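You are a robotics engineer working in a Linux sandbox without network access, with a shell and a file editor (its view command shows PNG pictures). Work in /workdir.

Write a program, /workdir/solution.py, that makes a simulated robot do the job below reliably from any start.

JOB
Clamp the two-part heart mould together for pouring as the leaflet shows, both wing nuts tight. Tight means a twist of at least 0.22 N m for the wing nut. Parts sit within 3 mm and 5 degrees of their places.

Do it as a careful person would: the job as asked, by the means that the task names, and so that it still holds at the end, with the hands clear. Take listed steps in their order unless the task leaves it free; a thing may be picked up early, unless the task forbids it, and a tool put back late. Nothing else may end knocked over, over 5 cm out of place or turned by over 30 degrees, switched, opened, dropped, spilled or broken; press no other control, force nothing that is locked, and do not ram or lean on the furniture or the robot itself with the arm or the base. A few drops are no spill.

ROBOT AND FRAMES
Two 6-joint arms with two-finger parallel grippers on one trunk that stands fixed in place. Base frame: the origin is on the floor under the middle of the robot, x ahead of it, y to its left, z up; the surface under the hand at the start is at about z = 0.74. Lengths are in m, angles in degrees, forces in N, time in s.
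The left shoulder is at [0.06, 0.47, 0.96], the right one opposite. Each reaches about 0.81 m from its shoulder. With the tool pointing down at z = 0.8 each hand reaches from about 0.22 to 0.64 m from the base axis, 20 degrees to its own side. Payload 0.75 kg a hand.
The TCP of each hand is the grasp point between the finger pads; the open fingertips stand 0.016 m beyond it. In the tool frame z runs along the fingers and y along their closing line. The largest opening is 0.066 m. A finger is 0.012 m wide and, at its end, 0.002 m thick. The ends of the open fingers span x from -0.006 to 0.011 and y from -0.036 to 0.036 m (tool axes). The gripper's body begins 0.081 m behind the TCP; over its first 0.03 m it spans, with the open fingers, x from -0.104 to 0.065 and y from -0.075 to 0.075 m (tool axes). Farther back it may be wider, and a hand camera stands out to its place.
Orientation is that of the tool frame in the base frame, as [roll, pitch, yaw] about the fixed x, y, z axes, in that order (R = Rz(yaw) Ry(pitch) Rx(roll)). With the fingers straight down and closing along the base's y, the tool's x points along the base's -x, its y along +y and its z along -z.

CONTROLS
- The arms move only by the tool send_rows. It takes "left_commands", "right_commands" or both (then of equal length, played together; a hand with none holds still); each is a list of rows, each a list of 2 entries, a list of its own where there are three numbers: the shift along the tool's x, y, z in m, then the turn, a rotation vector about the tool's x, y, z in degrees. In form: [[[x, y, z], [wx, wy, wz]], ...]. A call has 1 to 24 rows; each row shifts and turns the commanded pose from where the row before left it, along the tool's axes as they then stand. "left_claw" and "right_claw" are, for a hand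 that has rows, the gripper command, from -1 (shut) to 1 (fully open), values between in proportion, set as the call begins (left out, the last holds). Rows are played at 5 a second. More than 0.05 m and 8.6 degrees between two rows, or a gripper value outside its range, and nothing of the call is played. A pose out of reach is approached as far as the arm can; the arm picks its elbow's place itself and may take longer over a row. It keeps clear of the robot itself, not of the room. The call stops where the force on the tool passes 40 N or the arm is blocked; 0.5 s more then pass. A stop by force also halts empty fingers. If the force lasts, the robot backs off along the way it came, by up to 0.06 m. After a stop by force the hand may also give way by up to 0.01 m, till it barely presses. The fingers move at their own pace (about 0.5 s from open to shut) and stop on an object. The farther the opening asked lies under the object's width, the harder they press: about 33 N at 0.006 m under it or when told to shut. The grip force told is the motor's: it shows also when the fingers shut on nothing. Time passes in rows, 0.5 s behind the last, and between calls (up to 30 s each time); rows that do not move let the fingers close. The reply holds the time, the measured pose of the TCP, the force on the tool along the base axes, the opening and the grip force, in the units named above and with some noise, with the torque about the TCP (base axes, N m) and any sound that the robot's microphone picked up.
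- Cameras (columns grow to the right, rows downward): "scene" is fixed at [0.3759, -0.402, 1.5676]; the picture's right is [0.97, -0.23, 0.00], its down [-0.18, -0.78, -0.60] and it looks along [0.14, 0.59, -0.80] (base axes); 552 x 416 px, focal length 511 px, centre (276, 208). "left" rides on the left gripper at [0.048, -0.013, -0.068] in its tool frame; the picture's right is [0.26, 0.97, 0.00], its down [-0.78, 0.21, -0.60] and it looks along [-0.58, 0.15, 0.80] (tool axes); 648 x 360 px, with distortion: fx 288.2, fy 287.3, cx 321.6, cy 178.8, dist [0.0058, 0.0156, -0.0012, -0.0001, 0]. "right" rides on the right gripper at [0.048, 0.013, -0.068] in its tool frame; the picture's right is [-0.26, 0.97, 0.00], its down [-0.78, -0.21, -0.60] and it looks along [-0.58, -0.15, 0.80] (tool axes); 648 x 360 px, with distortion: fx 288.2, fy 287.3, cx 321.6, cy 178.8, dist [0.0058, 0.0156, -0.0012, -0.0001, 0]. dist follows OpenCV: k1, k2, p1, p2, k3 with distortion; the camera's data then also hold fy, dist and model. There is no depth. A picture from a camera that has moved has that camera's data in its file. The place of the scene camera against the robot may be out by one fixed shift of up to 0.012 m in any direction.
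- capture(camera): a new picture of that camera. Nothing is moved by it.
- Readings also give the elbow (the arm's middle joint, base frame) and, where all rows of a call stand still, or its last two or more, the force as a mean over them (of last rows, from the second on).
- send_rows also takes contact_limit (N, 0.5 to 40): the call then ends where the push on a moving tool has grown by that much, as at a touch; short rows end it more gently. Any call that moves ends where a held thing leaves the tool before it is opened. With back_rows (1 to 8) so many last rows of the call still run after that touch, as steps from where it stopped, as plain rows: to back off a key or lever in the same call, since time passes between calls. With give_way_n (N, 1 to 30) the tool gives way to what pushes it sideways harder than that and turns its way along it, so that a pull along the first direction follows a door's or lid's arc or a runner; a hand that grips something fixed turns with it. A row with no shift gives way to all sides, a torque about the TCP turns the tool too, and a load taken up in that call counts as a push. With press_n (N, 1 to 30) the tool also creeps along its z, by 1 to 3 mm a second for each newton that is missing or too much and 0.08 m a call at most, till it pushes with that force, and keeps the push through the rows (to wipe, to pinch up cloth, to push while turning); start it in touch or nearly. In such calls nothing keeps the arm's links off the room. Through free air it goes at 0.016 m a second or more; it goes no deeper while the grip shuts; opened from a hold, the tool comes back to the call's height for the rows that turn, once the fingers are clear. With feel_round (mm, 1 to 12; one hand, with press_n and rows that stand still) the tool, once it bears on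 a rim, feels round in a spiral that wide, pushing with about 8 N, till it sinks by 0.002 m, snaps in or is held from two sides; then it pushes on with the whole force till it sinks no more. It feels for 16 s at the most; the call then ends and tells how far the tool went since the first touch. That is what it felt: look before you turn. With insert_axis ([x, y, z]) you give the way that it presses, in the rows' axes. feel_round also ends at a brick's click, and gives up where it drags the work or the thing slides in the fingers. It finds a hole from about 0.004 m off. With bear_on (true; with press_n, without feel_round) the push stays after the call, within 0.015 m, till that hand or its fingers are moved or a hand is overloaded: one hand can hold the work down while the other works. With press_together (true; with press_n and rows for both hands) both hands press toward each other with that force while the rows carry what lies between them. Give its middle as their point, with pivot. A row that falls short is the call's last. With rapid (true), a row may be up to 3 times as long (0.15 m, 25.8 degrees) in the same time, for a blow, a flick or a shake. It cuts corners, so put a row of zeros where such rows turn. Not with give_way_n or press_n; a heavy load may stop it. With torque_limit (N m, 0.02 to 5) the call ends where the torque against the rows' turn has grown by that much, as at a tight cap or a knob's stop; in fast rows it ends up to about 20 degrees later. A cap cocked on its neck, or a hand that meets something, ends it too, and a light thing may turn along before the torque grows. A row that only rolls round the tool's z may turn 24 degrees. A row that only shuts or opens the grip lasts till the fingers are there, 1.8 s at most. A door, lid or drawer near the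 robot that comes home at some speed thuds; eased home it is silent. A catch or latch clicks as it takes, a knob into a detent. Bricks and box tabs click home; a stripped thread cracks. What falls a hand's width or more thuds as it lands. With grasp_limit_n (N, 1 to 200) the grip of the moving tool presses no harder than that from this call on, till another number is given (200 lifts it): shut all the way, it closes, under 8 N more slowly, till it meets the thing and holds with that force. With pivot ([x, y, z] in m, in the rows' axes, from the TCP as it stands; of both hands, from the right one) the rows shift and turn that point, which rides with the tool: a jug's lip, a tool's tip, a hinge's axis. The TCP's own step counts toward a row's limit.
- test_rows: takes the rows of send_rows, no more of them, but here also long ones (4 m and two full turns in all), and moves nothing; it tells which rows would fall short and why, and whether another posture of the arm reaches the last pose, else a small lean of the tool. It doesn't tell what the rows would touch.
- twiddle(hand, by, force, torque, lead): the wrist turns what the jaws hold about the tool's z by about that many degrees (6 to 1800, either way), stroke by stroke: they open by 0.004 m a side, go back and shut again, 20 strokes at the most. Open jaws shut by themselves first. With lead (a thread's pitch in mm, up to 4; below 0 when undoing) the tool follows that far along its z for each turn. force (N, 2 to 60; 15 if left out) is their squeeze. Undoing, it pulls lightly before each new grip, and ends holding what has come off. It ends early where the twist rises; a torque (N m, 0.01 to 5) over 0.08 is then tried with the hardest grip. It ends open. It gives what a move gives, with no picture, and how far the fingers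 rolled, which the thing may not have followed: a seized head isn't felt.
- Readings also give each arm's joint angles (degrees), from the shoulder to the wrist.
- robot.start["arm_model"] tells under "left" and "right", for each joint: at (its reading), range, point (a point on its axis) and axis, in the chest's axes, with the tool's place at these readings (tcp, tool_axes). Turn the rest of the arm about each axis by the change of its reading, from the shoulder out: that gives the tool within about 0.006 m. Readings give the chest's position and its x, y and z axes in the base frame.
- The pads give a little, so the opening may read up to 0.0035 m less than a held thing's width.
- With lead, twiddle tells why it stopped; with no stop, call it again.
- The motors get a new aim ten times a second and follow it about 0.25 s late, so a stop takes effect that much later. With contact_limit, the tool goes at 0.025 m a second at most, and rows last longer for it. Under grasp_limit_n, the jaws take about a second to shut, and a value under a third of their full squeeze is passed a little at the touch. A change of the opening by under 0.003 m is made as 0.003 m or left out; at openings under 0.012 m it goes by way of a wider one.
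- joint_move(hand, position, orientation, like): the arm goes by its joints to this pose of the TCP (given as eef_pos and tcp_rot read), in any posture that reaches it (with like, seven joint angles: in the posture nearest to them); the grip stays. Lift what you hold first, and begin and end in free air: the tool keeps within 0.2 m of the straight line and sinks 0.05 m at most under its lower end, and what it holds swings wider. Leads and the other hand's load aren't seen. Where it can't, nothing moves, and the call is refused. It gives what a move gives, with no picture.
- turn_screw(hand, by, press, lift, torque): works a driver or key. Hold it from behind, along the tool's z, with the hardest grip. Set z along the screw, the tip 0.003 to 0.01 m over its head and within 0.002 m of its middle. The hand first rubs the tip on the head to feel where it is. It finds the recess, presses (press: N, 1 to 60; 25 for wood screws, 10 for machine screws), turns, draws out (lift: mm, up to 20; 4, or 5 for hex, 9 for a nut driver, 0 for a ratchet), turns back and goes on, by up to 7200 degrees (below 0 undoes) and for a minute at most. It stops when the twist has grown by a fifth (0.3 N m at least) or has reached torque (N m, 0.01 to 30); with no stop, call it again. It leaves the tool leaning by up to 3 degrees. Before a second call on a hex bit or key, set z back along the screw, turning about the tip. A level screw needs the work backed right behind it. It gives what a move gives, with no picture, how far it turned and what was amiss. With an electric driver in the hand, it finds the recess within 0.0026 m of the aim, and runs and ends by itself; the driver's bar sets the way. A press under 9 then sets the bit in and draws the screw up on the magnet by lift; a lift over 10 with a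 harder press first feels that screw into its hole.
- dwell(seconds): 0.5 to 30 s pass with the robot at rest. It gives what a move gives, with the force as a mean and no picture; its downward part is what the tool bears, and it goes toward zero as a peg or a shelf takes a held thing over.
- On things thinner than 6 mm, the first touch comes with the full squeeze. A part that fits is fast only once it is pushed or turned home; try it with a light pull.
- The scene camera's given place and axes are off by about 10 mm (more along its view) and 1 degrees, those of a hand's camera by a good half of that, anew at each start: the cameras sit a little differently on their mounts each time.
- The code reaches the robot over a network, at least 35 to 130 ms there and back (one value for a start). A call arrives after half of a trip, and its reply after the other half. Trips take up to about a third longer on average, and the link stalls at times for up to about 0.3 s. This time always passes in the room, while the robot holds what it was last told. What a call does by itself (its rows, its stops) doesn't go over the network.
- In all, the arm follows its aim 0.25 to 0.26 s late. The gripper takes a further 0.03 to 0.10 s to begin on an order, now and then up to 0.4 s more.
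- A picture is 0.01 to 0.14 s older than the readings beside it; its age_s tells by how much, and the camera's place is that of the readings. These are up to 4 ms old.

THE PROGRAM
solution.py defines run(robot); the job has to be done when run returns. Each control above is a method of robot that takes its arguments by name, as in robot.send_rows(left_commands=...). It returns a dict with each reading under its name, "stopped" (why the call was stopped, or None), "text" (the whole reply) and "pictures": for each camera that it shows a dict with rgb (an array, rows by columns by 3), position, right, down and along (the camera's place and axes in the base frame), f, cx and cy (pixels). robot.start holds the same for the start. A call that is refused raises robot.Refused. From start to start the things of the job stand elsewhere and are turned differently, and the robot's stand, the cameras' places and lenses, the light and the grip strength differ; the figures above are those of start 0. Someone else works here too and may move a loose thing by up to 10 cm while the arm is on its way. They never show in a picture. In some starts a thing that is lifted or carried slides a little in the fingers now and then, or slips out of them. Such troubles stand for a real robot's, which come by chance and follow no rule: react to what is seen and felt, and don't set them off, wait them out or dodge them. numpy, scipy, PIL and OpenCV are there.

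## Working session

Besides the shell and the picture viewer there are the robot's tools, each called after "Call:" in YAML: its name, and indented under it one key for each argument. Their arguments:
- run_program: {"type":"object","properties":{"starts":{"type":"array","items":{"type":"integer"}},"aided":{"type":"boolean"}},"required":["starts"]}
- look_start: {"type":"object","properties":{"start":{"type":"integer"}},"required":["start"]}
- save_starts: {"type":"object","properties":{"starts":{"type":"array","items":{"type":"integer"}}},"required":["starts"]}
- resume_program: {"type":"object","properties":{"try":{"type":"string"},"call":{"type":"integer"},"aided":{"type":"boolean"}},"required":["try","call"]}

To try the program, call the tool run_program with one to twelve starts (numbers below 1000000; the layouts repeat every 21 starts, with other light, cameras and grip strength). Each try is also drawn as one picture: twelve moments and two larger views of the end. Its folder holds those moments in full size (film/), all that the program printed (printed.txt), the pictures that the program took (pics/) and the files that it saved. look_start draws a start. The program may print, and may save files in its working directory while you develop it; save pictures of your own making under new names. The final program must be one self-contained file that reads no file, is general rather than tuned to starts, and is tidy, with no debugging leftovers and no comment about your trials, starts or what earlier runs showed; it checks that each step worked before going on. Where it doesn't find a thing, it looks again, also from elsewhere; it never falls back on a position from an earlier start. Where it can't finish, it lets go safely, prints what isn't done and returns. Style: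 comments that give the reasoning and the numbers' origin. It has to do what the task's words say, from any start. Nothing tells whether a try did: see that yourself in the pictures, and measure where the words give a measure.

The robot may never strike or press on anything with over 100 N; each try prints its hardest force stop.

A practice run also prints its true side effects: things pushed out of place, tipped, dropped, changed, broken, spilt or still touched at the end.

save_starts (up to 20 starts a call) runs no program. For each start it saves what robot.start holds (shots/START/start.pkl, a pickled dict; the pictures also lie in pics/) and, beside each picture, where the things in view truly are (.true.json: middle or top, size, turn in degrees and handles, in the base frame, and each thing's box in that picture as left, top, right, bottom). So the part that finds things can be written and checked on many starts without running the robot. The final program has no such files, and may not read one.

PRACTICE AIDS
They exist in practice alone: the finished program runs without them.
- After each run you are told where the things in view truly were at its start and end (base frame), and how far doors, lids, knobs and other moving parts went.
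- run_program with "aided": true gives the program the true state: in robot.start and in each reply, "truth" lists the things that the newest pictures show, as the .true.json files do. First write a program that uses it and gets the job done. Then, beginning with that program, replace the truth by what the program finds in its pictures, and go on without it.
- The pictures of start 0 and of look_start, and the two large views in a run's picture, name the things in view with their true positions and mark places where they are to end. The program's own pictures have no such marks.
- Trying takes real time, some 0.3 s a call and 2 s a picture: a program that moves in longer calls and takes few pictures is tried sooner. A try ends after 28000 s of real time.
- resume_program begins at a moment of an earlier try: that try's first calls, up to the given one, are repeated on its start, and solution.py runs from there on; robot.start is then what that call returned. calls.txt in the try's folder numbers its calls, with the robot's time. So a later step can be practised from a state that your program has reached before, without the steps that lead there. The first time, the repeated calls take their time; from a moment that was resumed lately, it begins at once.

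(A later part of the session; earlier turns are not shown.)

```bash
cd /workdir/dev; cat src/d_world.py
```

```text
# ---------------------------------------------------------------- what is known of the world

def spread(mm, degrees):
    """Variances of a shift and a turn, from their deviations (one or three numbers each)."""
    return np.r_[np.broadcast_to(mm, 3) * MM, rad(np.broadcast_to(degrees, 3))] ** 2


def kind_of(name):
    return name.split()[0]


def shape_of(name):
    return SHAPES[kind_of(name)]


def resting(kind, tilt, height=0.0):
    """A part tilted about its x, with its middle over the origin and its lowest point at a height."""
    shape, T = SHAPES[kind], turn(0, rad(tilt))
    return shift(0, -(T[1, :3] @ shape.middle), height - apply(T, shape.corners)[:, 2].min()) @ T


# The ways in which a part can lie: as it is used, on its side, or upside down.
RESTS = {kind: [resting(kind, tilt) for tilt in tilts] for kind, tilts in dict(
    base=[0], pink=[0], blue=[0], bar=[0], block=[0], pin=[0, 90], nut=[90, 0, 117, 180], funnel=[0, 65, 180]).items()}
AREA = dict(base=17500e-6, pink=6600e-6, blue=6600e-6, bar=8200e-6, block=7500e-6, pin=160e-6, nut=350e-6, funnel=1800e-6)  # from above
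ROUND = ("pin", "funnel")
PINS, NUTS = ("pin 1", "pin 2"), ("nut 1", "nut 2")
THINGS = ("base", "pink", "blue", "bar", "block", "funnel") + PINS + NUTS + ("rest",)
WORK_AREA = np.array([[0.16, -0.52], [0.80, 0.60]])
CELL, MAP_CORNER, MAP_SIZE = 0.002, np.array([0.0, -0.7]), (480, 700)  # maps of the table: rows along x, columns along y
PADS = np.array([3.2, 0, 11]) * MM  # where a held part sits in the tool's frame

# The readings are off by a constant of each joint, a misplaced shoulder and a misplaced camera.
# What those don't explain (SLACK) changes as the arm moves. All are deviations measured over many postures.
JOINT_ERROR = rad([0.5, 0.3, 0.35, 1.8, 1.5, 2.5]) ** 2
SHOULDER_ERROR, MOUNT_ERROR, SLACK = spread([4, 3, 2], 0.3), spread(6, 0.45), spread(0.35, 0.13)
ON_TABLE, SHOVED = spread([40, 40, 0.2], [0.15, 0.15, 15]), spread([6, 6, 0.3], [0.3, 0.3, 7])
SLIPPED, ASKEW = spread([3, 0.2, 3], [0.5, 7, 0.5]), spread(3, 5)
# How well the pads fix a thing, in the tool's axes. Round edges fix it less well than flat sides.
GRIPPED = {None: spread([0.4, 0.15, 0.4], [0.3, 1, 0.2]), "pin": spread([0.4, 0.1, 0.4], [0.5, 2.5, 0.5]),
           "nut": spread([0.7, 0.2, 0.7], [2, 4, 3]), "funnel": spread([1, 0.2, 0.6], [1, 2.5, 1])}


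class World:
    """One Kalman filter over the errors of both arms and the poses of all things.

    Each node has a pose in its parent's frame (the table, a hand or another thing) and six errors.
    A sighting of a known thing thus also corrects the arm that carries the camera.
    """

    def __init__(self, shoulders, mounts):
        names = [f"{hand}{part}" for hand in HANDS for part in (" shoulder", " joints", "", " camera")] + list(THINGS)
        self.slot = {name: slice(6 * k, 6 * k + 6) for k, name in enumerate(names)}
        self.P = np.zeros((6 * len(names),) * 2)
        self.parent, self.pose = {}, {}
        self.q, self.offsets = {h: np.zeros(6) for h in HANDS}, {h: np.zeros(6) for h in HANDS}
        self.opening, self.table_colour = dict.fromkeys(HANDS, 0.066), dict.fromkeys(HANDS)
        self.calibrated = []
        self.doubted = []  # (kind, place) of look-alikes that a closer look has ruled out
        self.misses, self.last = dict.fromkeys(THINGS, 0), {}  # pictures that lacked a thing; where a lost one was
        self.views, self.bare, self.clutter = [], np.zeros(MAP_SIZE, bool), np.zeros(MAP_SIZE, np.float32)
        for hand in HANDS:
            self.put(hand + " shoulder", None, shoulders[hand], SHOULDER_ERROR)
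            self.put(hand + " joints", hand + " shoulder", np.eye(4), JOINT_ERROR)
            self.put(hand, hand + " joints", np.eye(4), SLACK)
            self.put(hand + " camera", hand, mounts[hand], MOUNT_ERROR)
        for pin, x in zip(PINS, (-45, -5)):  # they stand in two holes of the block
            self.put(pin, "block", shift(x * MM, 0, 8 * MM), spread([0.3, 0.3, 0.2], 1))

    def put(self, name, parent, pose, variances):
        self.parent[name], self.pose[name] = parent, pose
        self.P[self.slot[name]] = self.P[:, self.slot[name]] = 0
        self.loosen(name, variances)

    def disturbance(self, name, variances):
        """Covariance of a shift and a turn. A held thing turns about the pads."""
        A = np.eye(6)
        if name in THINGS and self.parent[name] in HANDS:
            A[:3, 3:] = np.cross(np.eye(3), self.pose[name][:3, 3] - PADS).T
        return A * variances @ A.T

    def loosen(self, name, variances):
        self.P[self.slot[name], self.slot[name]] += self.disturbance(name, variances)

    def forget(self, name):
        """What sits on a forgotten thing comes back with it."""
        self.last[name], self.misses[name] = self.where(name), 0
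        del self.parent[name], self.pose[name]

    def knows(self, name):
        return name is None or name in self.pose and self.knows(self.parent[name])

    def things(self):
        return [name for name in THINGS if self.knows(name)]

    def held(self, hand):
        return next((name for name in THINGS if self.parent.get(name) == hand), None)

    def locate(self, name):
        """Pose in the base frame, and how the errors move it (as a twist about the frame's origin)."""
        if name is None:
            return np.eye(4), np.zeros((6, len(self.P)))
        T, J = self.locate(self.parent[name])
        if name.endswith("joints"):
            hand = name.split()[0]
            q = self.q[hand] + self.offsets[hand]
            tool, shoulder = T @ forward(q), T[:3, 3]
            arm = T @ turn(2, q[0])
            elbow, wrist = arm @ turn(1, q[1] + KNEE) @ shift(z=UPPER), tool @ shift(z=-HAND) @ turn(2, -q[5])
            axes = np.array([arm[:3, 2], arm[:3, 1], arm[:3, 1], (arm @ turn(1, q[1] + q[2]))[:3, 2], wrist[:3, 1], wrist[:3, 2]])
            J[:, self.slot[name]] = np.c_[np.cross([shoulder, shoulder, elbow[:3, 3]] + [wrist[:3, 3]] * 3, axes), axes].T
            return tool, J
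        R, T = T[:3, :3], T @ self.pose[name]
        J[:, self.slot[name]] = np.block([[R, np.cross(T[:3, 3], R.T).T], [np.zeros((3, 3)), R]])
        return T, J

    def where(self, name):
        return self.locate(name)[0]

    def relative(self, viewer, name):
        """A node's pose in another's frame, and how the errors nudge it."""
        (A, JA), (B, JB) = self.locate(viewer), self.locate(name)
        J = JB - JA
        return inv(A) @ B, np.vstack([A[:3, :3].T @ (J[:3] + np.cross(J[3:].T, B[:3, 3]).T), A[:3, :3].T @ J[3:]])

    def attach(self, name, parent):
        """Let a thing move with another parent from now on, where it is."""
        pose, J = self.relative(parent, name)
        F = np.eye(len(self.P))
        F[self.slot[name]] = J
        self.P, self.parent[name], self.pose[name] = F @ self.P @ F.T, parent, pose

    def clamp(self, name, hand):
        """The shut pads have centred a thing between them and turned it flush with them."""
        self.attach(name, hand)
        R = self.pose[name][:3, :3]
        across = {"nut": R[:, 0], **dict.fromkeys(ROUND, [0, 1, 0] - R[1, 2] * R[:, 2])}.get(kind_of(name), R[:, 1])
        axis = np.cross(across / np.linalg.norm(across), [0, np.sign(across[1]), 0])
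        flush = twist(np.r_[PADS, axis / np.sinc(np.arcsin(np.linalg.norm(axis)) / np.pi)]) @ shift(*-PADS) @ self.pose[name]
        flush[1, 3] = 0
        index = np.arange(len(self.P))[self.slot[name]][[1, 3, 5]]
        self.pose[name], self.P[index], self.P[:, index] = flush, 0, 0
        self.loosen(name, GRIPPED.get(kind_of(name), GRIPPED[None]))

    def moved(self, hand, q):
        keep, slot = np.exp(-np.linalg.norm(q - self.q[hand]) / 0.4), self.slot[hand]
        self.q[hand], self.pose[hand] = q, twist(untwist(self.pose[hand]) * keep)
        self.P[slot] *= keep
        self.P[:, slot] *= keep
        self.loosen(hand, SLACK * (1 - keep**2))

    def joints_for(self, hand, tool):
        """The joint readings at which the tool truly has these poses, and the wrist's reach there."""
        q, reach = inverse(inv(self.pose[hand + " shoulder"]) @ tool @ inv(self.pose[hand]))
        return q - self.offsets[hand], reach

    def tool_at(self, hand, q):
        return self.pose[hand + " shoulder"] @ forward(q + self.offsets[hand]) @ self.pose[hand]

    def fuse(self, camera, name, sighting, floor):
        """Iterated Kalman update. `floor` is the error of a sighting that no number of edges averages out."""
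        soften = np.linalg.inv(np.eye(6) + sighting.information @ floor)
        information, pull = soften @ sighting.information, soften @ sighting.pull
        poses, offsets, x = dict(self.pose), dict(self.offsets), np.zeros(len(self.P))
        for _ in range(3):
            pose, J = self.relative(camera, name)
            gain = self.P @ J.T @ np.linalg.inv(np.eye(6) + information @ J @ self.P @ J.T)
            x = gain @ (pull + information @ (difference(sighting.pose, pose) + J @ x))
            self.pose = {n: nudged(T, x[self.slot[n]]) for n, T in poses.items()}
            self.offsets = {h: offsets[h] + x[self.slot[h + " joints"]] for h in HANDS}
        self.P -= gain @ information @ J @ self.P
        self.P = (self.P + self.P.T) / 2

    # ------------------------------------------------------------ looking

    def see(self, hand, data, survey=False):
        """Update everything that a picture shows and search it for what is missing. Gives the names of what it shows."""
        picture, camera = Picture(data, self.table_colour[hand]), hand + " camera"
        self.table_colour[hand] = picture.table_colour
        self.picture, picture.sightings = picture, {}  #D
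        if not self.held(hand):
            self.calibrate(picture, hand)
        picture.hide_fingers(inv(self.pose[camera]), self.opening[hand])
        shown = [name for name in self.things() if shape_of(name).colour and self.knows(name) and self.follow(picture, camera, name)]
        shown += [name for name in THINGS[:-1] if name not in self.pose and self.discover(picture, camera, name)]
        if survey:
            self.views.append((hand, self.q[hand], picture))
            picture.keep_only("table")
        return shown

    def chart(self):
        """Map the unknown things: wherever the survey's pictures show neither bare table nor a known thing."""
        in_view = np.zeros(MAP_SIZE, bool)
        for hand, q, picture in self.views:
            eye, bare = inv(self.tool_at(hand, q) @ self.pose[hand + " camera"]), (picture.colours["table"] > 0.5).astype(np.uint8)
            known = np.zeros_like(bare)
            for name in self.things():
                for V, _ in shape_of(name).pieces:
                    picture.paint(known, apply(eye @ self.where(name), V), 1)
            cells = np.moveaxis(np.indices(MAP_SIZE), 0, -1) * CELL + MAP_CORNER
            points = apply(eye, np.dstack([cells, np.full(MAP_SIZE, TABLE)]))
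            pixels = picture.project(points)
            seen = (picture.sample(picture.clear, pixels) > 0.99) & (points[..., 2] > 0)
            self.bare |= seen & (picture.sample(bare | cv2.dilate(known, np.ones((7, 7))), pixels) > 0)
            in_view |= seen
        # Specks of paint are no obstacle. The rest is taken as 40 mm high at its edge, and as steep as the leaflet.
        taken = cv2.morphologyEx((~self.bare).astype(np.uint8), cv2.MORPH_OPEN, np.ones((5, 5)))
        inside = cv2.distanceTransform(taken, cv2.DIST_L2, 5) * CELL
        in_view[:round((WORK_AREA[0, 0] + 0.06) / CELL)] = False  # the robot's own low stand
        self.clutter = (taken * np.minimum(0.04 + 1.8 * inside * in_view, 0.28)).astype(np.float32)

    def sight(self, picture, camera, name, shape, extra=0.0):
        """The best fit of a node within what is known of its pose, widened by `extra` variances of its own."""
        expected, J = self.relative(camera, name)
        own, pixel = J[:, self.slot[name]], np.linalg.norm(expected[:3, 3]) / picture.f[0]
        floor = np.diag(spread(0.2 * pixel / MM, 0.12))
        doubt = J @ self.P @ J.T + own @ self.disturbance(name, extra) @ own.T + floor
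        others = self.neighbours(camera, name) if name in THINGS else ()
        root = np.linalg.cholesky(doubt)
        blur = (np.linalg.norm(root[:3]) + shape.radius * np.linalg.norm(root[3:])) / pixel / 3
        start, rng = expected, np.random.default_rng(0)
        while blur > 0.8:  # narrow the search down, from blurred colour maps to sharp ones
            tries = nudged(start, np.vstack([np.zeros(6), rng.normal(size=(500, 6)) @ root.T]))
            start = tries[outline_scores(picture, shape, tries, np.clip(round(blur), 1, 6), others).argmax()]
            root, blur = root / 3, blur / 3
        sighting = Sighting(picture, shape, expected, doubt, others, start)
        sighting.floor = floor
        return sighting

    def neighbours(self, camera, name):
        """The things that may hide a part of this one."""
        eye, out = inv(self.where(camera)), []
        middle = apply(eye @ self.where(name), shape_of(name).middle[None])[0]
        for other in self.things():
            if other != name and shape_of(other).colour:
                T = eye @ self.where(other)
                centre = apply(T, shape_of(other).middle[None])[0]
                nearest = middle * np.clip(centre @ middle / (middle @ middle), 0, 1)
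                if np.linalg.norm(centre - nearest) < shape_of(name).radius + shape_of(other).radius:
                    out.append((shape_of(other), T))
        return out

    def calibrate(self, picture, hand):
        """The fingers in the picture tell where the camera sits on the hand."""
        case = hand, round(self.opening[hand], 2)
        if self.calibrated.count(case) >= 3:  # more pictures at one opening would tell nothing new
            return
        sighting = self.sight(picture, hand + " camera", hand, finger_edges(self.opening[hand]))
        if sighting.support > 0.7 and sighting.surprise < 40:
            self.calibrated.append(case)
            self.fuse(hand + " camera", hand, sighting, sighting.floor)

    def follow(self, picture, camera, name):
        shape, parent = shape_of(name), self.parent[name]
        middle = apply(self.relative(camera, name)[0], shape.middle[None])[0]
        margin = (shape.radius + 0.02) / max(middle[2], 0.01) * picture.f
        if middle[2] < 0.03 or (np.abs(picture.project(middle) - picture.centre) > picture.centre + margin).any():
            return False
        # Beside the place where it is expected, try one that a push or a slip may have left it in.
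        upset = SLIPPED if parent in HANDS else ASKEW if parent else SHOVED
        sighting, other = self.sight(picture, camera, name, shape), self.sight(picture, camera, name, shape, upset)
        if other.support > 0.5 and other.hits > 1.12 * sighting.hits + 6 or sighting.surprise > 30:
            sighting = other
            if sighting.trusted():
                self.loosen(name, upset)
        picture.sightings[name] = sighting  #D
        if sighting.trusted():
            self.fuse(camera, name, sighting, sighting.floor)
            self.misses[name] = 0
        elif parent is None and sighting.count > 30 and max(sighting.support, other.support) < 0.3:
            self.misses[name] += 1
            if self.misses[name] == 2:
                self.forget(name)
        return sighting.trusted()

    def discover(self, picture, camera, name):
        """Try every way of lying on the table at each unexplained patch of the thing's colour."""
        kind, shape, eye = kind_of(name), shape_of(name), self.where(camera)
        mask = (picture.colours[shape.colour] * picture.clear > 0.5).astype(np.uint8)
        for other in self.things():
            for V, _ in shape_of(other).pieces if shape_of(other).colour else ():
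                picture.paint(mask, apply(inv(eye) @ self.where(other), V), 0)
        _, _, stats, centres = cv2.connectedComponentsWithStats(cv2.morphologyEx(mask, cv2.MORPH_CLOSE, np.ones((3, 3))))
        guesses = []
        for area, centre in zip(stats[1:, cv2.CC_STAT_AREA], centres[1:]):
            ray = eye[:3, :3] @ np.r_[(centre - picture.centre) / picture.f, 1]
            if ray[2] > -0.3:
                continue
            for rest in [raised(rest, 12 * MM * (kind == "bar")) for rest in RESTS[kind]]:  # the bar has a stand
                depth = (TABLE + apply(rest, shape.middle[None])[0, 2] - eye[2, 3]) / ray[2]
                place, pixel = (eye[:3, 3] + depth * ray)[:2], depth / picture.f[0]
                if (not 0.3 < area * pixel**2 / AREA[kind] < 2.5 or (place < WORK_AREA[0]).any() or (place > WORK_AREA[1]).any()
                        or any(k == kind and np.linalg.norm(place - p) < 0.02 for k, p in self.doubted)):
                    continue
                blur = np.clip(round(shape.radius / pixel / 14), 1, 6)
                grid = np.array(list(itertools.product([0, -1, 1, -2, 2, -3, 3], repeat=2))) * 1.3 * blur * pixel
                upright = rest[2, 2] ** 2 > 0.99
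                yaws = [0] if upright and kind in ROUND else np.arange(0, 180 if upright else 360, 7.5 if upright else 15)
                for yaw in yaws:
                    poses = on_table(*(place + grid).T, rad(yaw)) @ rest
                    scores = outline_scores(picture, shape, inv(eye) @ poses, blur, against="table")
                    guesses.append((scores.max(), poses[scores.argmax()]))
        guesses = [pose for score, pose in sorted(guesses, key=lambda g: -g[0])[:4] if score > 0.25]
        if kind == "block":  # only its hole tells its ends apart
            guesses = [pose @ end for pose in guesses[:2] for end in (np.eye(4), HALF_TURN)]
        fits, last = [], self.last.get(name)
        # A bar that has been moved may lie on its stand, beside it or half on it.
        unsure = spread([0, 0, 8], [4, 3, 0]) * (kind == "bar" and last is not None)
        for pose in guesses:
            if kind == "base" and last is not None and pose[:3, 0] @ last[:3, 0] < 0:
                pose = pose @ HALF_TURN
            self.put(name, None, pose, ON_TABLE / [64, 64, 1, 1, 1, 9] + unsure)
            fits.append((self.sight(picture, camera, name, shape), pose))
            del self.parent[name], self.pose[name]
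        sighting, pose = max(fits, key=lambda fit: fit[0].support * fit[0].in_view, default=(None, None))
        if not (sighting and sighting.trusted() and sighting.support > (0.8 if kind == "block" else 0.6) and sighting.in_view > 0.7):
            return False
        self.put(name, None, pose, ON_TABLE + unsure)
        self.fuse(camera, name, sighting, sighting.floor)
        picture.sightings[name] = sighting  #D
        if kind == "bar" and last is None:
            self.put("rest", name, shift(z=-12 * MM), spread(0.1, 0.1))
            self.attach("rest", None)
        return True
```

```bash
cd /workdir/dev; cat src/e_plan.py
```

```text
# ---------------------------------------------------------------- room for the hand

WIDEST = 0.066


def grid(*axes):
    return np.array(list(itertools.product(*axes)), float)


def finger_points(opening):
    """Points all over both fingers, in the tool's frame."""
    points = []
    for z in (16.5, 11, 5, -2, -10, -19, -29, -40, -52, -65):
        back, front = np.interp(z, [-60, -39.5, 16.5], [-28, -22, -1.8]), np.interp(z, [-50, -24.5, 16.5], [22, 16.3, 8.2])
        outer = np.interp(z, [-70, -24.5, 16.5], [42, 19.7, 2])
        points.append(grid(np.linspace(back, front, 3), np.linspace(0, outer, 2 if z > -15 else 3), [z]))
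    return np.vstack([finger(np.vstack(points), side, opening) for side in (-1, 1)]) * MM


# The gripper's rail, the box on one side of it, the camera on the other, and the wrist.
BODY = np.vstack([grid([-28, 0, 28], np.linspace(-75, 75, 8), [-78]),
                  grid([-104, -84, -64, -44], [-24, 0, 24], [-81]), grid([-104], [-24, 0, 24], [-105, -130]),
                  grid([40, 64], [-28, -10, 10, 28], [-56]), grid([66], [-28, 0, 28], [-80, -105]),
                  grid([-45, 0, 45], [-45, 0, 45], [-140, -200])]) * MM


class Relief:
    """Height map of all that stands on the table, but for one thing and what the hands hold."""

    def __init__(self, world, without=None):
        heights = world.clutter.copy()
        for name in world.things():
            if name != without and world.parent[name] not in HANDS:
                for V, _ in shape_of(name).pieces:
                    points, mask = apply(world.where(name), V), np.zeros(MAP_SIZE, np.float32)
                    cells = np.round((points[:, :2] - MAP_CORNER) / CELL).astype(np.int32)[:, ::-1]
                    cv2.fillConvexPoly(mask, cv2.convexHull(cells), points[:, 2].max() - TABLE)
                    heights = np.maximum(heights, mask)
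        # Widened, so that nothing slips between the points that stand for the hand.
        self.near, self.wide = (TABLE + cv2.dilate(heights, cv2.getStructuringElement(cv2.MORPH_ELLIPSE, (k, k))) for k in (5, 15))

    @staticmethod
    def above(heights, poses, points):
        """How far the lowest of the points stays over the map, for each pose."""
        points = apply(poses, points)
        i, j = (np.clip(((points[..., k] - MAP_CORNER[k]) / CELL + 0.5).astype(int), 0, MAP_SIZE[k] - 1) for k in (0, 1))
        return (points[..., 2] - heights[i, j]).min(-1)

    def gap(self, tools, opening):
        """Room under a hand at work: the fingers may come close, the body keeps 8 mm more."""
        return np.minimum(self.above(self.near, tools, finger_points(opening)), self.above(self.wide, tools, BODY) - 0.008)

    def gap_in_passing(self, tools, opening, load):
        return self.above(self.wide, tools, np.vstack([finger_points(opening), BODY, load]))


def bulk(kind):
    """Points on the box round a part, no more than 15 mm apart."""
    low, high = SHAPES[kind].corners.min(0), SHAPES[kind].corners.max(0)
    return grid(*[np.linspace(a, b, int((b - a) / 0.015) + 2) for a, b in zip(low, high)])


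def strain(world, hand, tools):
    """Cost of the arm's posture; infinite where it is out of reach or near a joint's end.

    Close to full stretch the tool's height wanders by millimetres, and with the wrist nearly
    straight its first and last joints swing wildly.
    """
    q, reach = world.joints_for(hand, tools)
    _, shoulder, elbow, roll, bend, spin = np.moveaxis(deg(q), -1, 0)
    possible = ((reach < 0.597) & (shoulder < 66) & (elbow < 155) & (np.abs(roll) < 105)
                & (bend > 14) & (bend < 121) & (np.abs(spin) < 167))
    excess = [(reach - 0.54) / 0.025, np.abs(roll) / 70, (35 - bend) / 15, (bend - 105) / 15, (np.abs(spin) - 150) / 15]
    return np.where(possible, sum(np.maximum(x, 0) ** 2 for x in excess), np.inf)


def lean(tools):
    return deg(np.arccos(np.clip(-tools[..., 2, 2], -1, 1)))


def effort(world, relief, hand, tools, opening):
    """Cost of working at these tool poses, with the ways in and out: straight up, and back along the fingers."""
    cost = strain(world, hand, tools) + (lean(tools) / 28) ** 2
    for away in (lambda T: raised(T, 0.04), lambda T: T @ shift(z=-0.05)):
        ok = np.isfinite(cost)
        cost[ok] += 0.2 * strain(world, hand, away(tools[ok]))
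    for back in (0, 0.015, 0.03):
        for part in np.array_split(np.flatnonzero(np.isfinite(cost)), len(cost) // 5000 + 1):
            cost[part] += np.where(relief.gap(tools[part] @ shift(z=-back), opening) < -0.2 * MM, np.inf, 0)
    return cost


# ---------------------------------------------------------------- grasps

def grasp(point, angle, depth, flip):
    """Tool pose in a part's frame, closing along its y, with `point` `depth` mm behind the fingertips.

    The tool leans `angle` degrees from the part's z, and `flip` chooses the camera's side.
    """
    return shift(*np.array(point) * MM) @ turn(1, np.pi + rad(angle)) @ turn(2, np.pi * flip) @ shift(-PADS[0], 0, (depth - 16.5) * MM)


def flat_grasps(lowest, offsets=(0,)):
    """Across a slab's width, the lower corner of the fingertips `lowest` mm over its underside."""
    return [(grasp((x, 0, lowest + 5 * abs(np.sin(rad(a)))), a, 0, 0), abs(x) / 25)
            for x in offsets for a in range(-50, 51, 5)]


def askew(point, swivel, cant, angle):
    """A grasp that is turned by `swivel` about the vertical and tipped by `cant` toward one finger.

    The lower corner of the higher fingertip is level with `point`.
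    """
    drop = 5 * abs(np.sin(rad(angle))) - 30 * abs(np.sin(rad(cant)))
    return shift(*np.array(point) * MM) @ shift(z=drop * MM) @ turn(2, rad(swivel)) @ turn(0, rad(cant)) @ grasp((0, 0, 0), angle, 0, 0)


def rough_flat_grasps(offsets, heights, swivels):
    return [(askew((x, 0, z), swivel, cant, angle), (swivel / 14) ** 2 + (cant / 8) ** 2 + (x / offsets[-1]) ** 2 + (z - heights[0]) / 8)
            for x, z, swivel, cant, angle in grid(np.r_[offsets, -np.array(offsets[1:])], heights, np.r_[swivels, -np.array(swivels[1:])],
                                                  [0, -6, 6, -12, 12], [0, -15, 15, -30, 30, -36, 36, -40, 40, -44, 44, -48, 48])]


class Grip:
    """How a kind of part is taken: the opening before, the width read when it is held, and the grasps with their costs.

    Rough grasps are off centre or askew. They reach farther, but only serve to fetch a part nearer.
    """

    def __init__(self, opening, width, symmetries, grasps, rough=()):
        self.opening, self.width, self.symmetries = opening, width, np.array(symmetries)
        self.grasps, self.costs = (np.array(column) for column in zip(*grasps))
        self.rough, self.rough_costs = (np.array(column) for column in zip(*(rough or grasps)))


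EITHER_WAY, SPINS = [np.eye(4), HALF_TURN], turn(2, rad(np.arange(0, 360, 10)))
GRIPS = {
    # The fingertips stay over the fence, over the pink half and over the blue half, which is wider than the bar.
    "pink": Grip(WIDEST, (0.051, 0.057), EITHER_WAY, flat_grasps(7), rough_flat_grasps([0, 15, 30], [4, 9, 14], [0, 7, 14, 20])),
    "blue": Grip(WIDEST, (0.051, 0.057), EITHER_WAY, flat_grasps(6), rough_flat_grasps([0, 15, 30], [4, 8.5, 13], [0, 7, 14, 20])),
    "bar": Grip(0.058, (0.040, 0.045), EITHER_WAY, flat_grasps(1.8, (0, -20, 20, -40, 40)),
                rough_flat_grasps([0, 30, 55, 76], [-1, 1.8, 3.5], [0, 10, 20, 28])),
    # A standing pin is taken near its top. A lying one leaves room only for the very tips.
    "pin": Grip(0.024, (0.003, 0.0065), [*SPINS, *(SPINS @ shift(z=34 * MM) @ turn(0, np.pi))],
                [(grasp((0, 0, 28.5), a, 5.5, f), 0) for a in range(0, 56, 5) for f in (0, 1)]
                + [(grasp((-2.4, 0, 25), a, -5 * np.cos(rad(a)) / np.sin(rad(a)), f), 2) for a in (50, 55, 60, 90) for f in (0, 1)]),
    # A nut is taken by its wing tips, from any side: that lets it be stood up.
    "nut": Grip(0.054, (0.0345, 0.040), EITHER_WAY,
                [(turn(2, np.pi / 2) @ grasp((0, 0, 15), a, d, f), c) for a in range(0, 181, 5) for f in (0, 1) for d, c in [(5.5, 0), (4, 1)]],
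                [(turn(0, -np.pi / 2) @ askew((0, -z, -6.9), 90 + side * swivel, 0, angle), cost) for side in (-1, 1) for angle in range(-45, 46, 5)
                 for swivel, z, cost in [(12, 14, 0.5), (24, 13, 2), (66, 9, 3), (78, 8, 1.5), (90, 8, 1)]]),
    "funnel": Grip(WIDEST, (0.044, 0.050), SPINS, [(grasp((0, 0, 45), a, 8, f), 0) for a in range(0, 66, 5) for f in (0, 1)])}

# How a part may be set down on the way: (tilt when let go, tilt it comes to rest in, cost of the detour).
# A nut let go 15 degrees off upright falls onto its foot, which spares the hand that much lean.
DETOURS = dict(pink=[(0, 0, 3)], blue=[(0, 0, 3)], bar=[(0, 0, 4)], pin=[(0, 0, 7), (90, 90, 6)],
               nut=[(0, 0, 3), (15, 0, 3.5), (90, 90, 3), (117, 117, 5)], funnel=[(0, 0, 6), (65, 65, 8)])


class Route:
    """The cheapest way to get a thing to a goal pose, with either hand and as many new grips as it takes."""

    def __init__(self, world, name, goal):
        self.world, self.name, self.kind, self.grip = world, name, kind_of(name), GRIPS[kind_of(name)]
        self.goals = goal @ (SPINS[:18] if self.kind == "nut" else np.eye(4)[None])  # a nut fits at any turn
        self.relief, self.stops = Relief(world, name), []
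        self.rough, self.opening, grasps = False, self.grip.opening, self.grip.grasps
        taking = self.costs(world.where(name))[0] + np.tile(self.grip.costs, 2)
        total = direct = taking + self.at_goal()
        if total.min() > 4.5:  # below that no detour can be cheaper
            total = taking + self.with_detours()
        if total.min() > 14:
            fetching = self.costs(world.where(name), grasps=self.grip.rough, opening=WIDEST)[0] + np.tile(self.grip.rough_costs, 2)
            fetching += 5 + min([onward.min() for *_, onward in self.stops], default=np.inf)
            if fetching.min() < total.min():
                total, grasps, self.rough, self.opening = fetching, self.grip.rough, True, WIDEST
        self.cost, self.hand, self.grasp = total.min(), HANDS[total.argmin() // len(grasps)], grasps[total.argmin() % len(grasps)]
        self.direct = self.cost >= direct.min()

    def at_goal(self):
        """Lean counts twice where the part has to fit."""
        return self.costs(np.eye(4), self.goals).min(0) + np.tile((lean(self.grip.grasps) / 25) ** 2, 2)

    def costs(self, pose, spots=np.eye(4)[None], grasps=None, hands=HANDS, opening=None):
        """Cost of each hand and grasp (columns) at the thing in a pose, carried over to each spot (rows)."""
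        grasps, opening = self.grip.grasps if grasps is None else grasps, opening or self.grip.opening
        tools = pose @ self.grip.symmetries[:, None] @ grasps
        turns, which = np.nonzero(lean(tools) < 58)
        lowest = apply(spots[0] @ tools[turns, which], np.vstack([finger_points(opening), BODY]))[..., 2].min(-1)
        turns, which = turns[lowest > TABLE - 0.2 * MM], which[lowest > TABLE - 0.2 * MM]
        tools = (spots[:, None] @ tools[turns, which]).reshape(-1, 4, 4)
        out = np.full((len(hands), len(grasps), len(spots)), np.inf)
        for h, hand in enumerate(hands):
            np.minimum.at(out[h], which, effort(self.world, self.relief, hand, tools, opening).reshape(len(spots), -1).T)
        return out.reshape(-1, len(spots)).T

    def with_detours(self):
        """Cost to the goal from each hand and grasp, by value iteration over the free spots of the table."""
        tables = []
        for dropped, rested, cost in DETOURS[self.kind]:
            yaws = [0] if rested == 0 and self.kind in ROUND else np.arange(0, 360 if dropped else 180, 20)
            step = 0.03 if self.kind == "bar" else 0.045  # there are few places for the long bar
            x, y, yaw = grid(np.arange(0.24, 0.58, step), np.arange(-0.405, 0.41, step), rad(yaws)).T
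            spots, put, get = on_table(x, y, yaw), resting(self.kind, dropped), resting(self.kind, rested)
            points = apply(get, bulk(self.kind))
            spots = spots[self.relief.above(self.relief.wide, spots, points * [1.05, 1.15, 0]) > -MM]
            if len(spots):
                taking = self.costs(get, spots)
                tables.append((spots, put, get, taking if dropped == rested else self.costs(put, spots), taking, cost))
        ahead = direct = self.at_goal()
        for _ in range(4):
            self.stops = [(spots, put, get, cost + (taking + np.tile(self.grip.costs, 2) + ahead).min(1))
                          for spots, put, get, _, taking, cost in tables]
            ahead = np.min([direct] + [(table[3] + stop[3][:, None]).min(0) for table, stop in zip(tables, self.stops)], 0)
        return ahead

    def best_turn(self, poses, grasp):
        """Of all poses that look like these, the one that suits the hand best with this grasp, and its cost."""
        poses = (poses[..., None, :, :] @ self.grip.symmetries).reshape(-1, 4, 4)
        costs = effort(self.world, self.relief, self.hand, poses @ grasp, self.opening)
        return poses[costs.argmin()], costs.min()

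    def destination(self):
        """Where to take the thing as it now sits in the hand: (pose, pose it will come to rest in, or None at the goal)."""
        held, here = inv(self.world.pose[self.name]), self.world.where(self.name)[:2, 3]
        pose, cost = self.best_turn(self.goals, held)
        cost += np.inf if self.rough else (lean(held) / 25) ** 2
        if not self.stops and cost > 12:
            self.with_detours()
        options = [(cost, pose, None)]
        for spots, put, get, onward in self.stops:
            # Where the fingertips stand out under the part, it is let go that much over the table.
            over = MM - min(0, apply(put @ self.grip.symmetries @ held, finger_points(self.opening))[..., 2].min(1).max())
            if over < 0.014:
                costs = self.costs(raised(put, over), spots, held[None], [self.hand], self.opening)[:, 0] + onward + (over / 0.004) ** 2
                k = (costs + np.linalg.norm(spots[:, :2, 3] - here, axis=1)).argmin()
                pose = self.best_turn(raised(spots[k] @ put, over), held)[0]
                options.append((costs[k], raised(pose, -MM), spots[k] @ get @ inv(raised(spots[k] @ put, over)) @ pose))
        cost, pose, rest = min(options, key=lambda option: option[0])
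        return (pose, rest) if np.isfinite(cost) else (None, None)
```

```bash
cd /workdir/dev; cat src/f_arm.py
```

```text
# ---------------------------------------------------------------- moving an arm

class Trouble(Exception):
    """A step did not work out. The job looks again and tries it anew."""


DOWN = np.array([0, 0, -1.0])


def tool_reading(reply, hand):
    return frame(reply[hand + "_eef_pos"], Rotation.from_euler("xyz", reply[hand + "_tcp_rot"], degrees=True).as_matrix())


def camera_reading(data):
    return frame(data["position"], Rotation.from_matrix(np.c_[data["right"], data["down"], data["along"]]).as_matrix())


def shoulder_of(start, hand):
    return shift(*np.round(np.add(start["arm_model"][hand]["point"][1], start["chest position"]), 3))


def mount_of(start, hand):
    return inv(tool_reading(start, hand)) @ camera_reading(start["pictures"][hand])


class Arm:
    """Drives one arm by its joints, with the sag and the friction of each joint allowed for."""

    def __init__(self, robot, world, hand):
        self.robot, self.world, self.hand = robot, world, hand
        self.shoulder, self.mount = shoulder_of(robot.start, hand), mount_of(robot.start, hand)
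        self.mirror = np.array([-1, 1, 1, -1, 1, -1] if hand == "left" else [1] * 6)  # how the readings count each joint
        self.read(robot.start)
        self.command = self.q

    @property
    def q(self):
        return self.world.q[self.hand]

    @property
    def tool(self):
        return self.world.where(self.hand)

    @property
    def width(self):
        return self.world.opening[self.hand]

    def locate(self, tool):
        """The pose readings are finer than those of the joints, so the joint angles are taken from them."""
        q = inverse(inv(self.shoulder) @ tool)[0]
        if self.reply[self.hand + "_joint angles"][5] < 0:
            q = q * [1, 1, 1, 1, -1, 1] - np.pi * np.sign(q) * [0, 0, 0, 1, 0, 1]
        self.world.moved(self.hand, q)

    def read(self, reply):
        self.reply = reply
        self.locate(tool_reading(reply, self.hand))
        self.world.opening[self.hand] = reply[self.hand + "_grip_width"]

    def call(self, control, **arguments):
        """Gives whether the call ran to its end."""
        try:
            self.read(getattr(self.robot, control)(**arguments))
        except self.robot.Refused as refusal:
            raise Trouble(f"{control} was refused: {refusal}") from refusal
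        stopped = self.reply["stopped"]
        if stopped:
            note("STOP", stopped)  #D
            self.command = self.q
            if "passed its limit" in stopped:
                raise Trouble("the hand met something")
        return not stopped

    def aim(self, command):
        T, like = self.shoulder @ forward(command), np.insert(deg(command) * self.mirror, 2, 0)
        self.command = command
        return self.call("joint_move", hand=self.hand, position=T[:3, 3].tolist(), like=like.tolist(),
                         orientation=Rotation.from_matrix(T[:3, :3]).as_euler("xyz", degrees=True).tolist())

    def roll(self, angle=0.0, opening=None, **limits):
        """Set the fingers, then turn the last joint alone by so many degrees."""
        count = int(np.ceil(abs(angle) / 23))
        rows = [[[0, 0, 0], [0, 0, 0]]] * (3 if opening is not None else 0) + [[[0, 0, 0], [0, 0, angle / max(count, 1)]]] * count
        if opening is not None:
            limits[self.hand + "_claw"] = float(np.clip(2 * opening / WIDEST - 1, -1, 1))
        self.command = self.command + rad([0, 0, 0, 0, 0, angle])
        return self.call("send_rows", **{self.hand + "_commands": rows}, **limits)

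    def grip(self, opening):
        if abs(self.width - opening) > 0.002:
            self.roll(opening=opening)

    def look(self, survey=False):
        """Gives the names of the things that a new picture shows."""
        self.call("dwell", seconds=0.5)  # the soft joints settle only after a move has returned
        data = self.robot.capture(camera=self.hand)["pictures"][self.hand]
        self.locate(camera_reading(data) @ inv(self.mount))
        return self.world.see(self.hand, data, survey)

    def goto(self, q):
        """A joint that is to move is sent to the edge of its friction band, the others keep their strain."""
        middle, half = friction_band(q)
        way, strained = q - self.q, np.clip(self.command - self.q - middle, -half, half)
        return self.aim(q + middle + np.where(np.abs(way) > rad(0.04), np.sign(way) * half, strained))

    def joints(self, tool):
        """Joint angles for a pose in free air, drawn toward the shoulder and kept within the joints' ranges."""
        toward = np.r_[self.shoulder[:2, 3] - tool[:2, 3], 0]
        q, reach = self.world.joints_for(self.hand, shift(*np.outer(toward / np.linalg.norm(toward), np.arange(0, 0.2, 0.002))) @ tool)
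        q = q[np.argmax((reach < 0.599) & (q[:, 1] < rad(68.5)))]
        return np.clip(q, rad([-170, -100, 5, -170, 3, -171]), rad([170, 68.5, 172, 170, 123, 171]))

    def travel(self, goal):
        """Go to a pose by the lowest way that clears everything, since a slip from low down does no harm."""
        relief, name = Relief(self.world), self.world.held(self.hand)
        load = apply(self.world.pose[name], bulk(kind_of(name))) if name else np.zeros((0, 3))
        ways, start, end = [], self.q, self.joints(goal)
        for up, down in sorted(itertools.product([0, 0.03, 0.06, 0.1, 0.15, 0.22], repeat=2), key=sum):
            way = [start] + [self.joints(raised(T, dz)) for T, dz in ((self.tool, up), (goal, down)) if dz] + [end]
            legs = [relief.gap_in_passing(self.world.tool_at(self.hand, np.linspace(a, b, 25)), self.width, load)
                    for a, b in zip(way, way[1:])]
            gap = legs[1 if up else 0].min()
            if not up and not down and np.abs(end - start).max() < rad(12):  # a short step needs no more room than its ends have
                gap += max(0, 0.015 - min(legs[0][0], legs[0][-1]))
            ways.append((min(gap, 0.012), way))
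            if gap >= 0.012:
                break
        gap, way = max(ways, key=lambda w: w[0])
        note("travel", len(way) - 1, round(gap, 3))  #D
        for q in way[1:]:
            self.goto(q)

    def withdraw(self, way, distances):
        """Move along a straight line. A short first step takes up the joints' slack, which would bend the line."""
        start = self.tool
        for distance in distances:
            self.goto(self.joints(shift(*way * distance) @ start))

    def miss(self, goal, point, q=None):
        """Shift of a point of the tool from where the goal has it, and the tool's turn from the goal's."""
        return difference(self.world.tool_at(self.hand, self.q if q is None else q) @ shift(*point), goal @ shift(*point))

    def solve(self, goal, point, joints, weights):
        """The joint angles that come nearest to the goal when only some joints move."""
        q = self.q.copy()
        for _ in range(3):
            error = weights @ self.miss(goal, point, q)
            J = np.array([weights @ self.miss(goal, point, q + 1e-5 * np.eye(6)[j]) - error for j in joints]).T / 1e-5
            q[joints] -= np.linalg.lstsq(J, error, rcond=None)[0]
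        return q

    def steer(self, goal, point):
        """The waist sticks and slips by a millimetre, so the wrist makes up for its small errors."""
        q = self.joints(goal)
        if abs(q[0] - self.q[0]) < rad(0.22) and np.abs(q - self.q).max() < rad(5):
            q = np.clip(self.solve(goal, point, [1, 2, 3, 4, 5], np.diag([1, 1, 1, 0.02, 0.02, 0.02])), q - rad(3), q + rad(3))
        self.goto(q)

    def align(self, goal, point, way, tolerance, length=0.0):
        """Bring a point of the tool onto its line of approach. The wrist's joints have the finest steps.

        `length` is the lever at which a turn about that line counts.
        """
        weights = np.zeros((6, 6))
        weights[:3, :3], weights[3:, 3:] = np.eye(3) - np.outer(way, way), length * np.outer(way, way) + 0.005 * np.eye(3)
        trace = []  #D
        for _ in range(9):
            miss = self.miss(goal, point)
            error = np.linalg.norm(weights @ miss)
            trace.append(round(error / MM, 1))  #D
            if error < tolerance:
                break
            if error > 0.003 or np.linalg.norm(miss[3:]) > rad(2):
                self.steer(shift(*way * (miss[:3] @ way)) @ goal, point)
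            else:
                self.aim(self.command + self.solve(goal, point, [3, 4, 5], weights) - self.q)
        note("  align", trace)  #D

    def advance(self, goal, point, way, step, within=0.001):
        """Close in on a pose along a line, in measured steps. Gives the distance left where something stops the tool.

        Sent far beyond an obstacle, the soft wrist would give way sideways. So a stalled arm is only
        nudged down, by about 2 N at a time.
        """
        stalls, left = 0, -self.miss(goal, point)[:3] @ way
        trace = []  #D
        while left > within and stalls < 3:
            if stalls:
                self.aim(self.command + rad([0, 0.22, 0.12, 0, 0, 0]))
            else:
                self.steer(shift(*way * min(step - left, 0)) @ goal, point)
            before, left = left, -self.miss(goal, point)[:3] @ way
            stalls = stalls + 1 if before - left < 0.0006 else 0
            trace.append(tuple((self.miss(goal, point)[:3] / MM).round(1).tolist()))  #D
        note("  advance", trace)  #D
        return left
```

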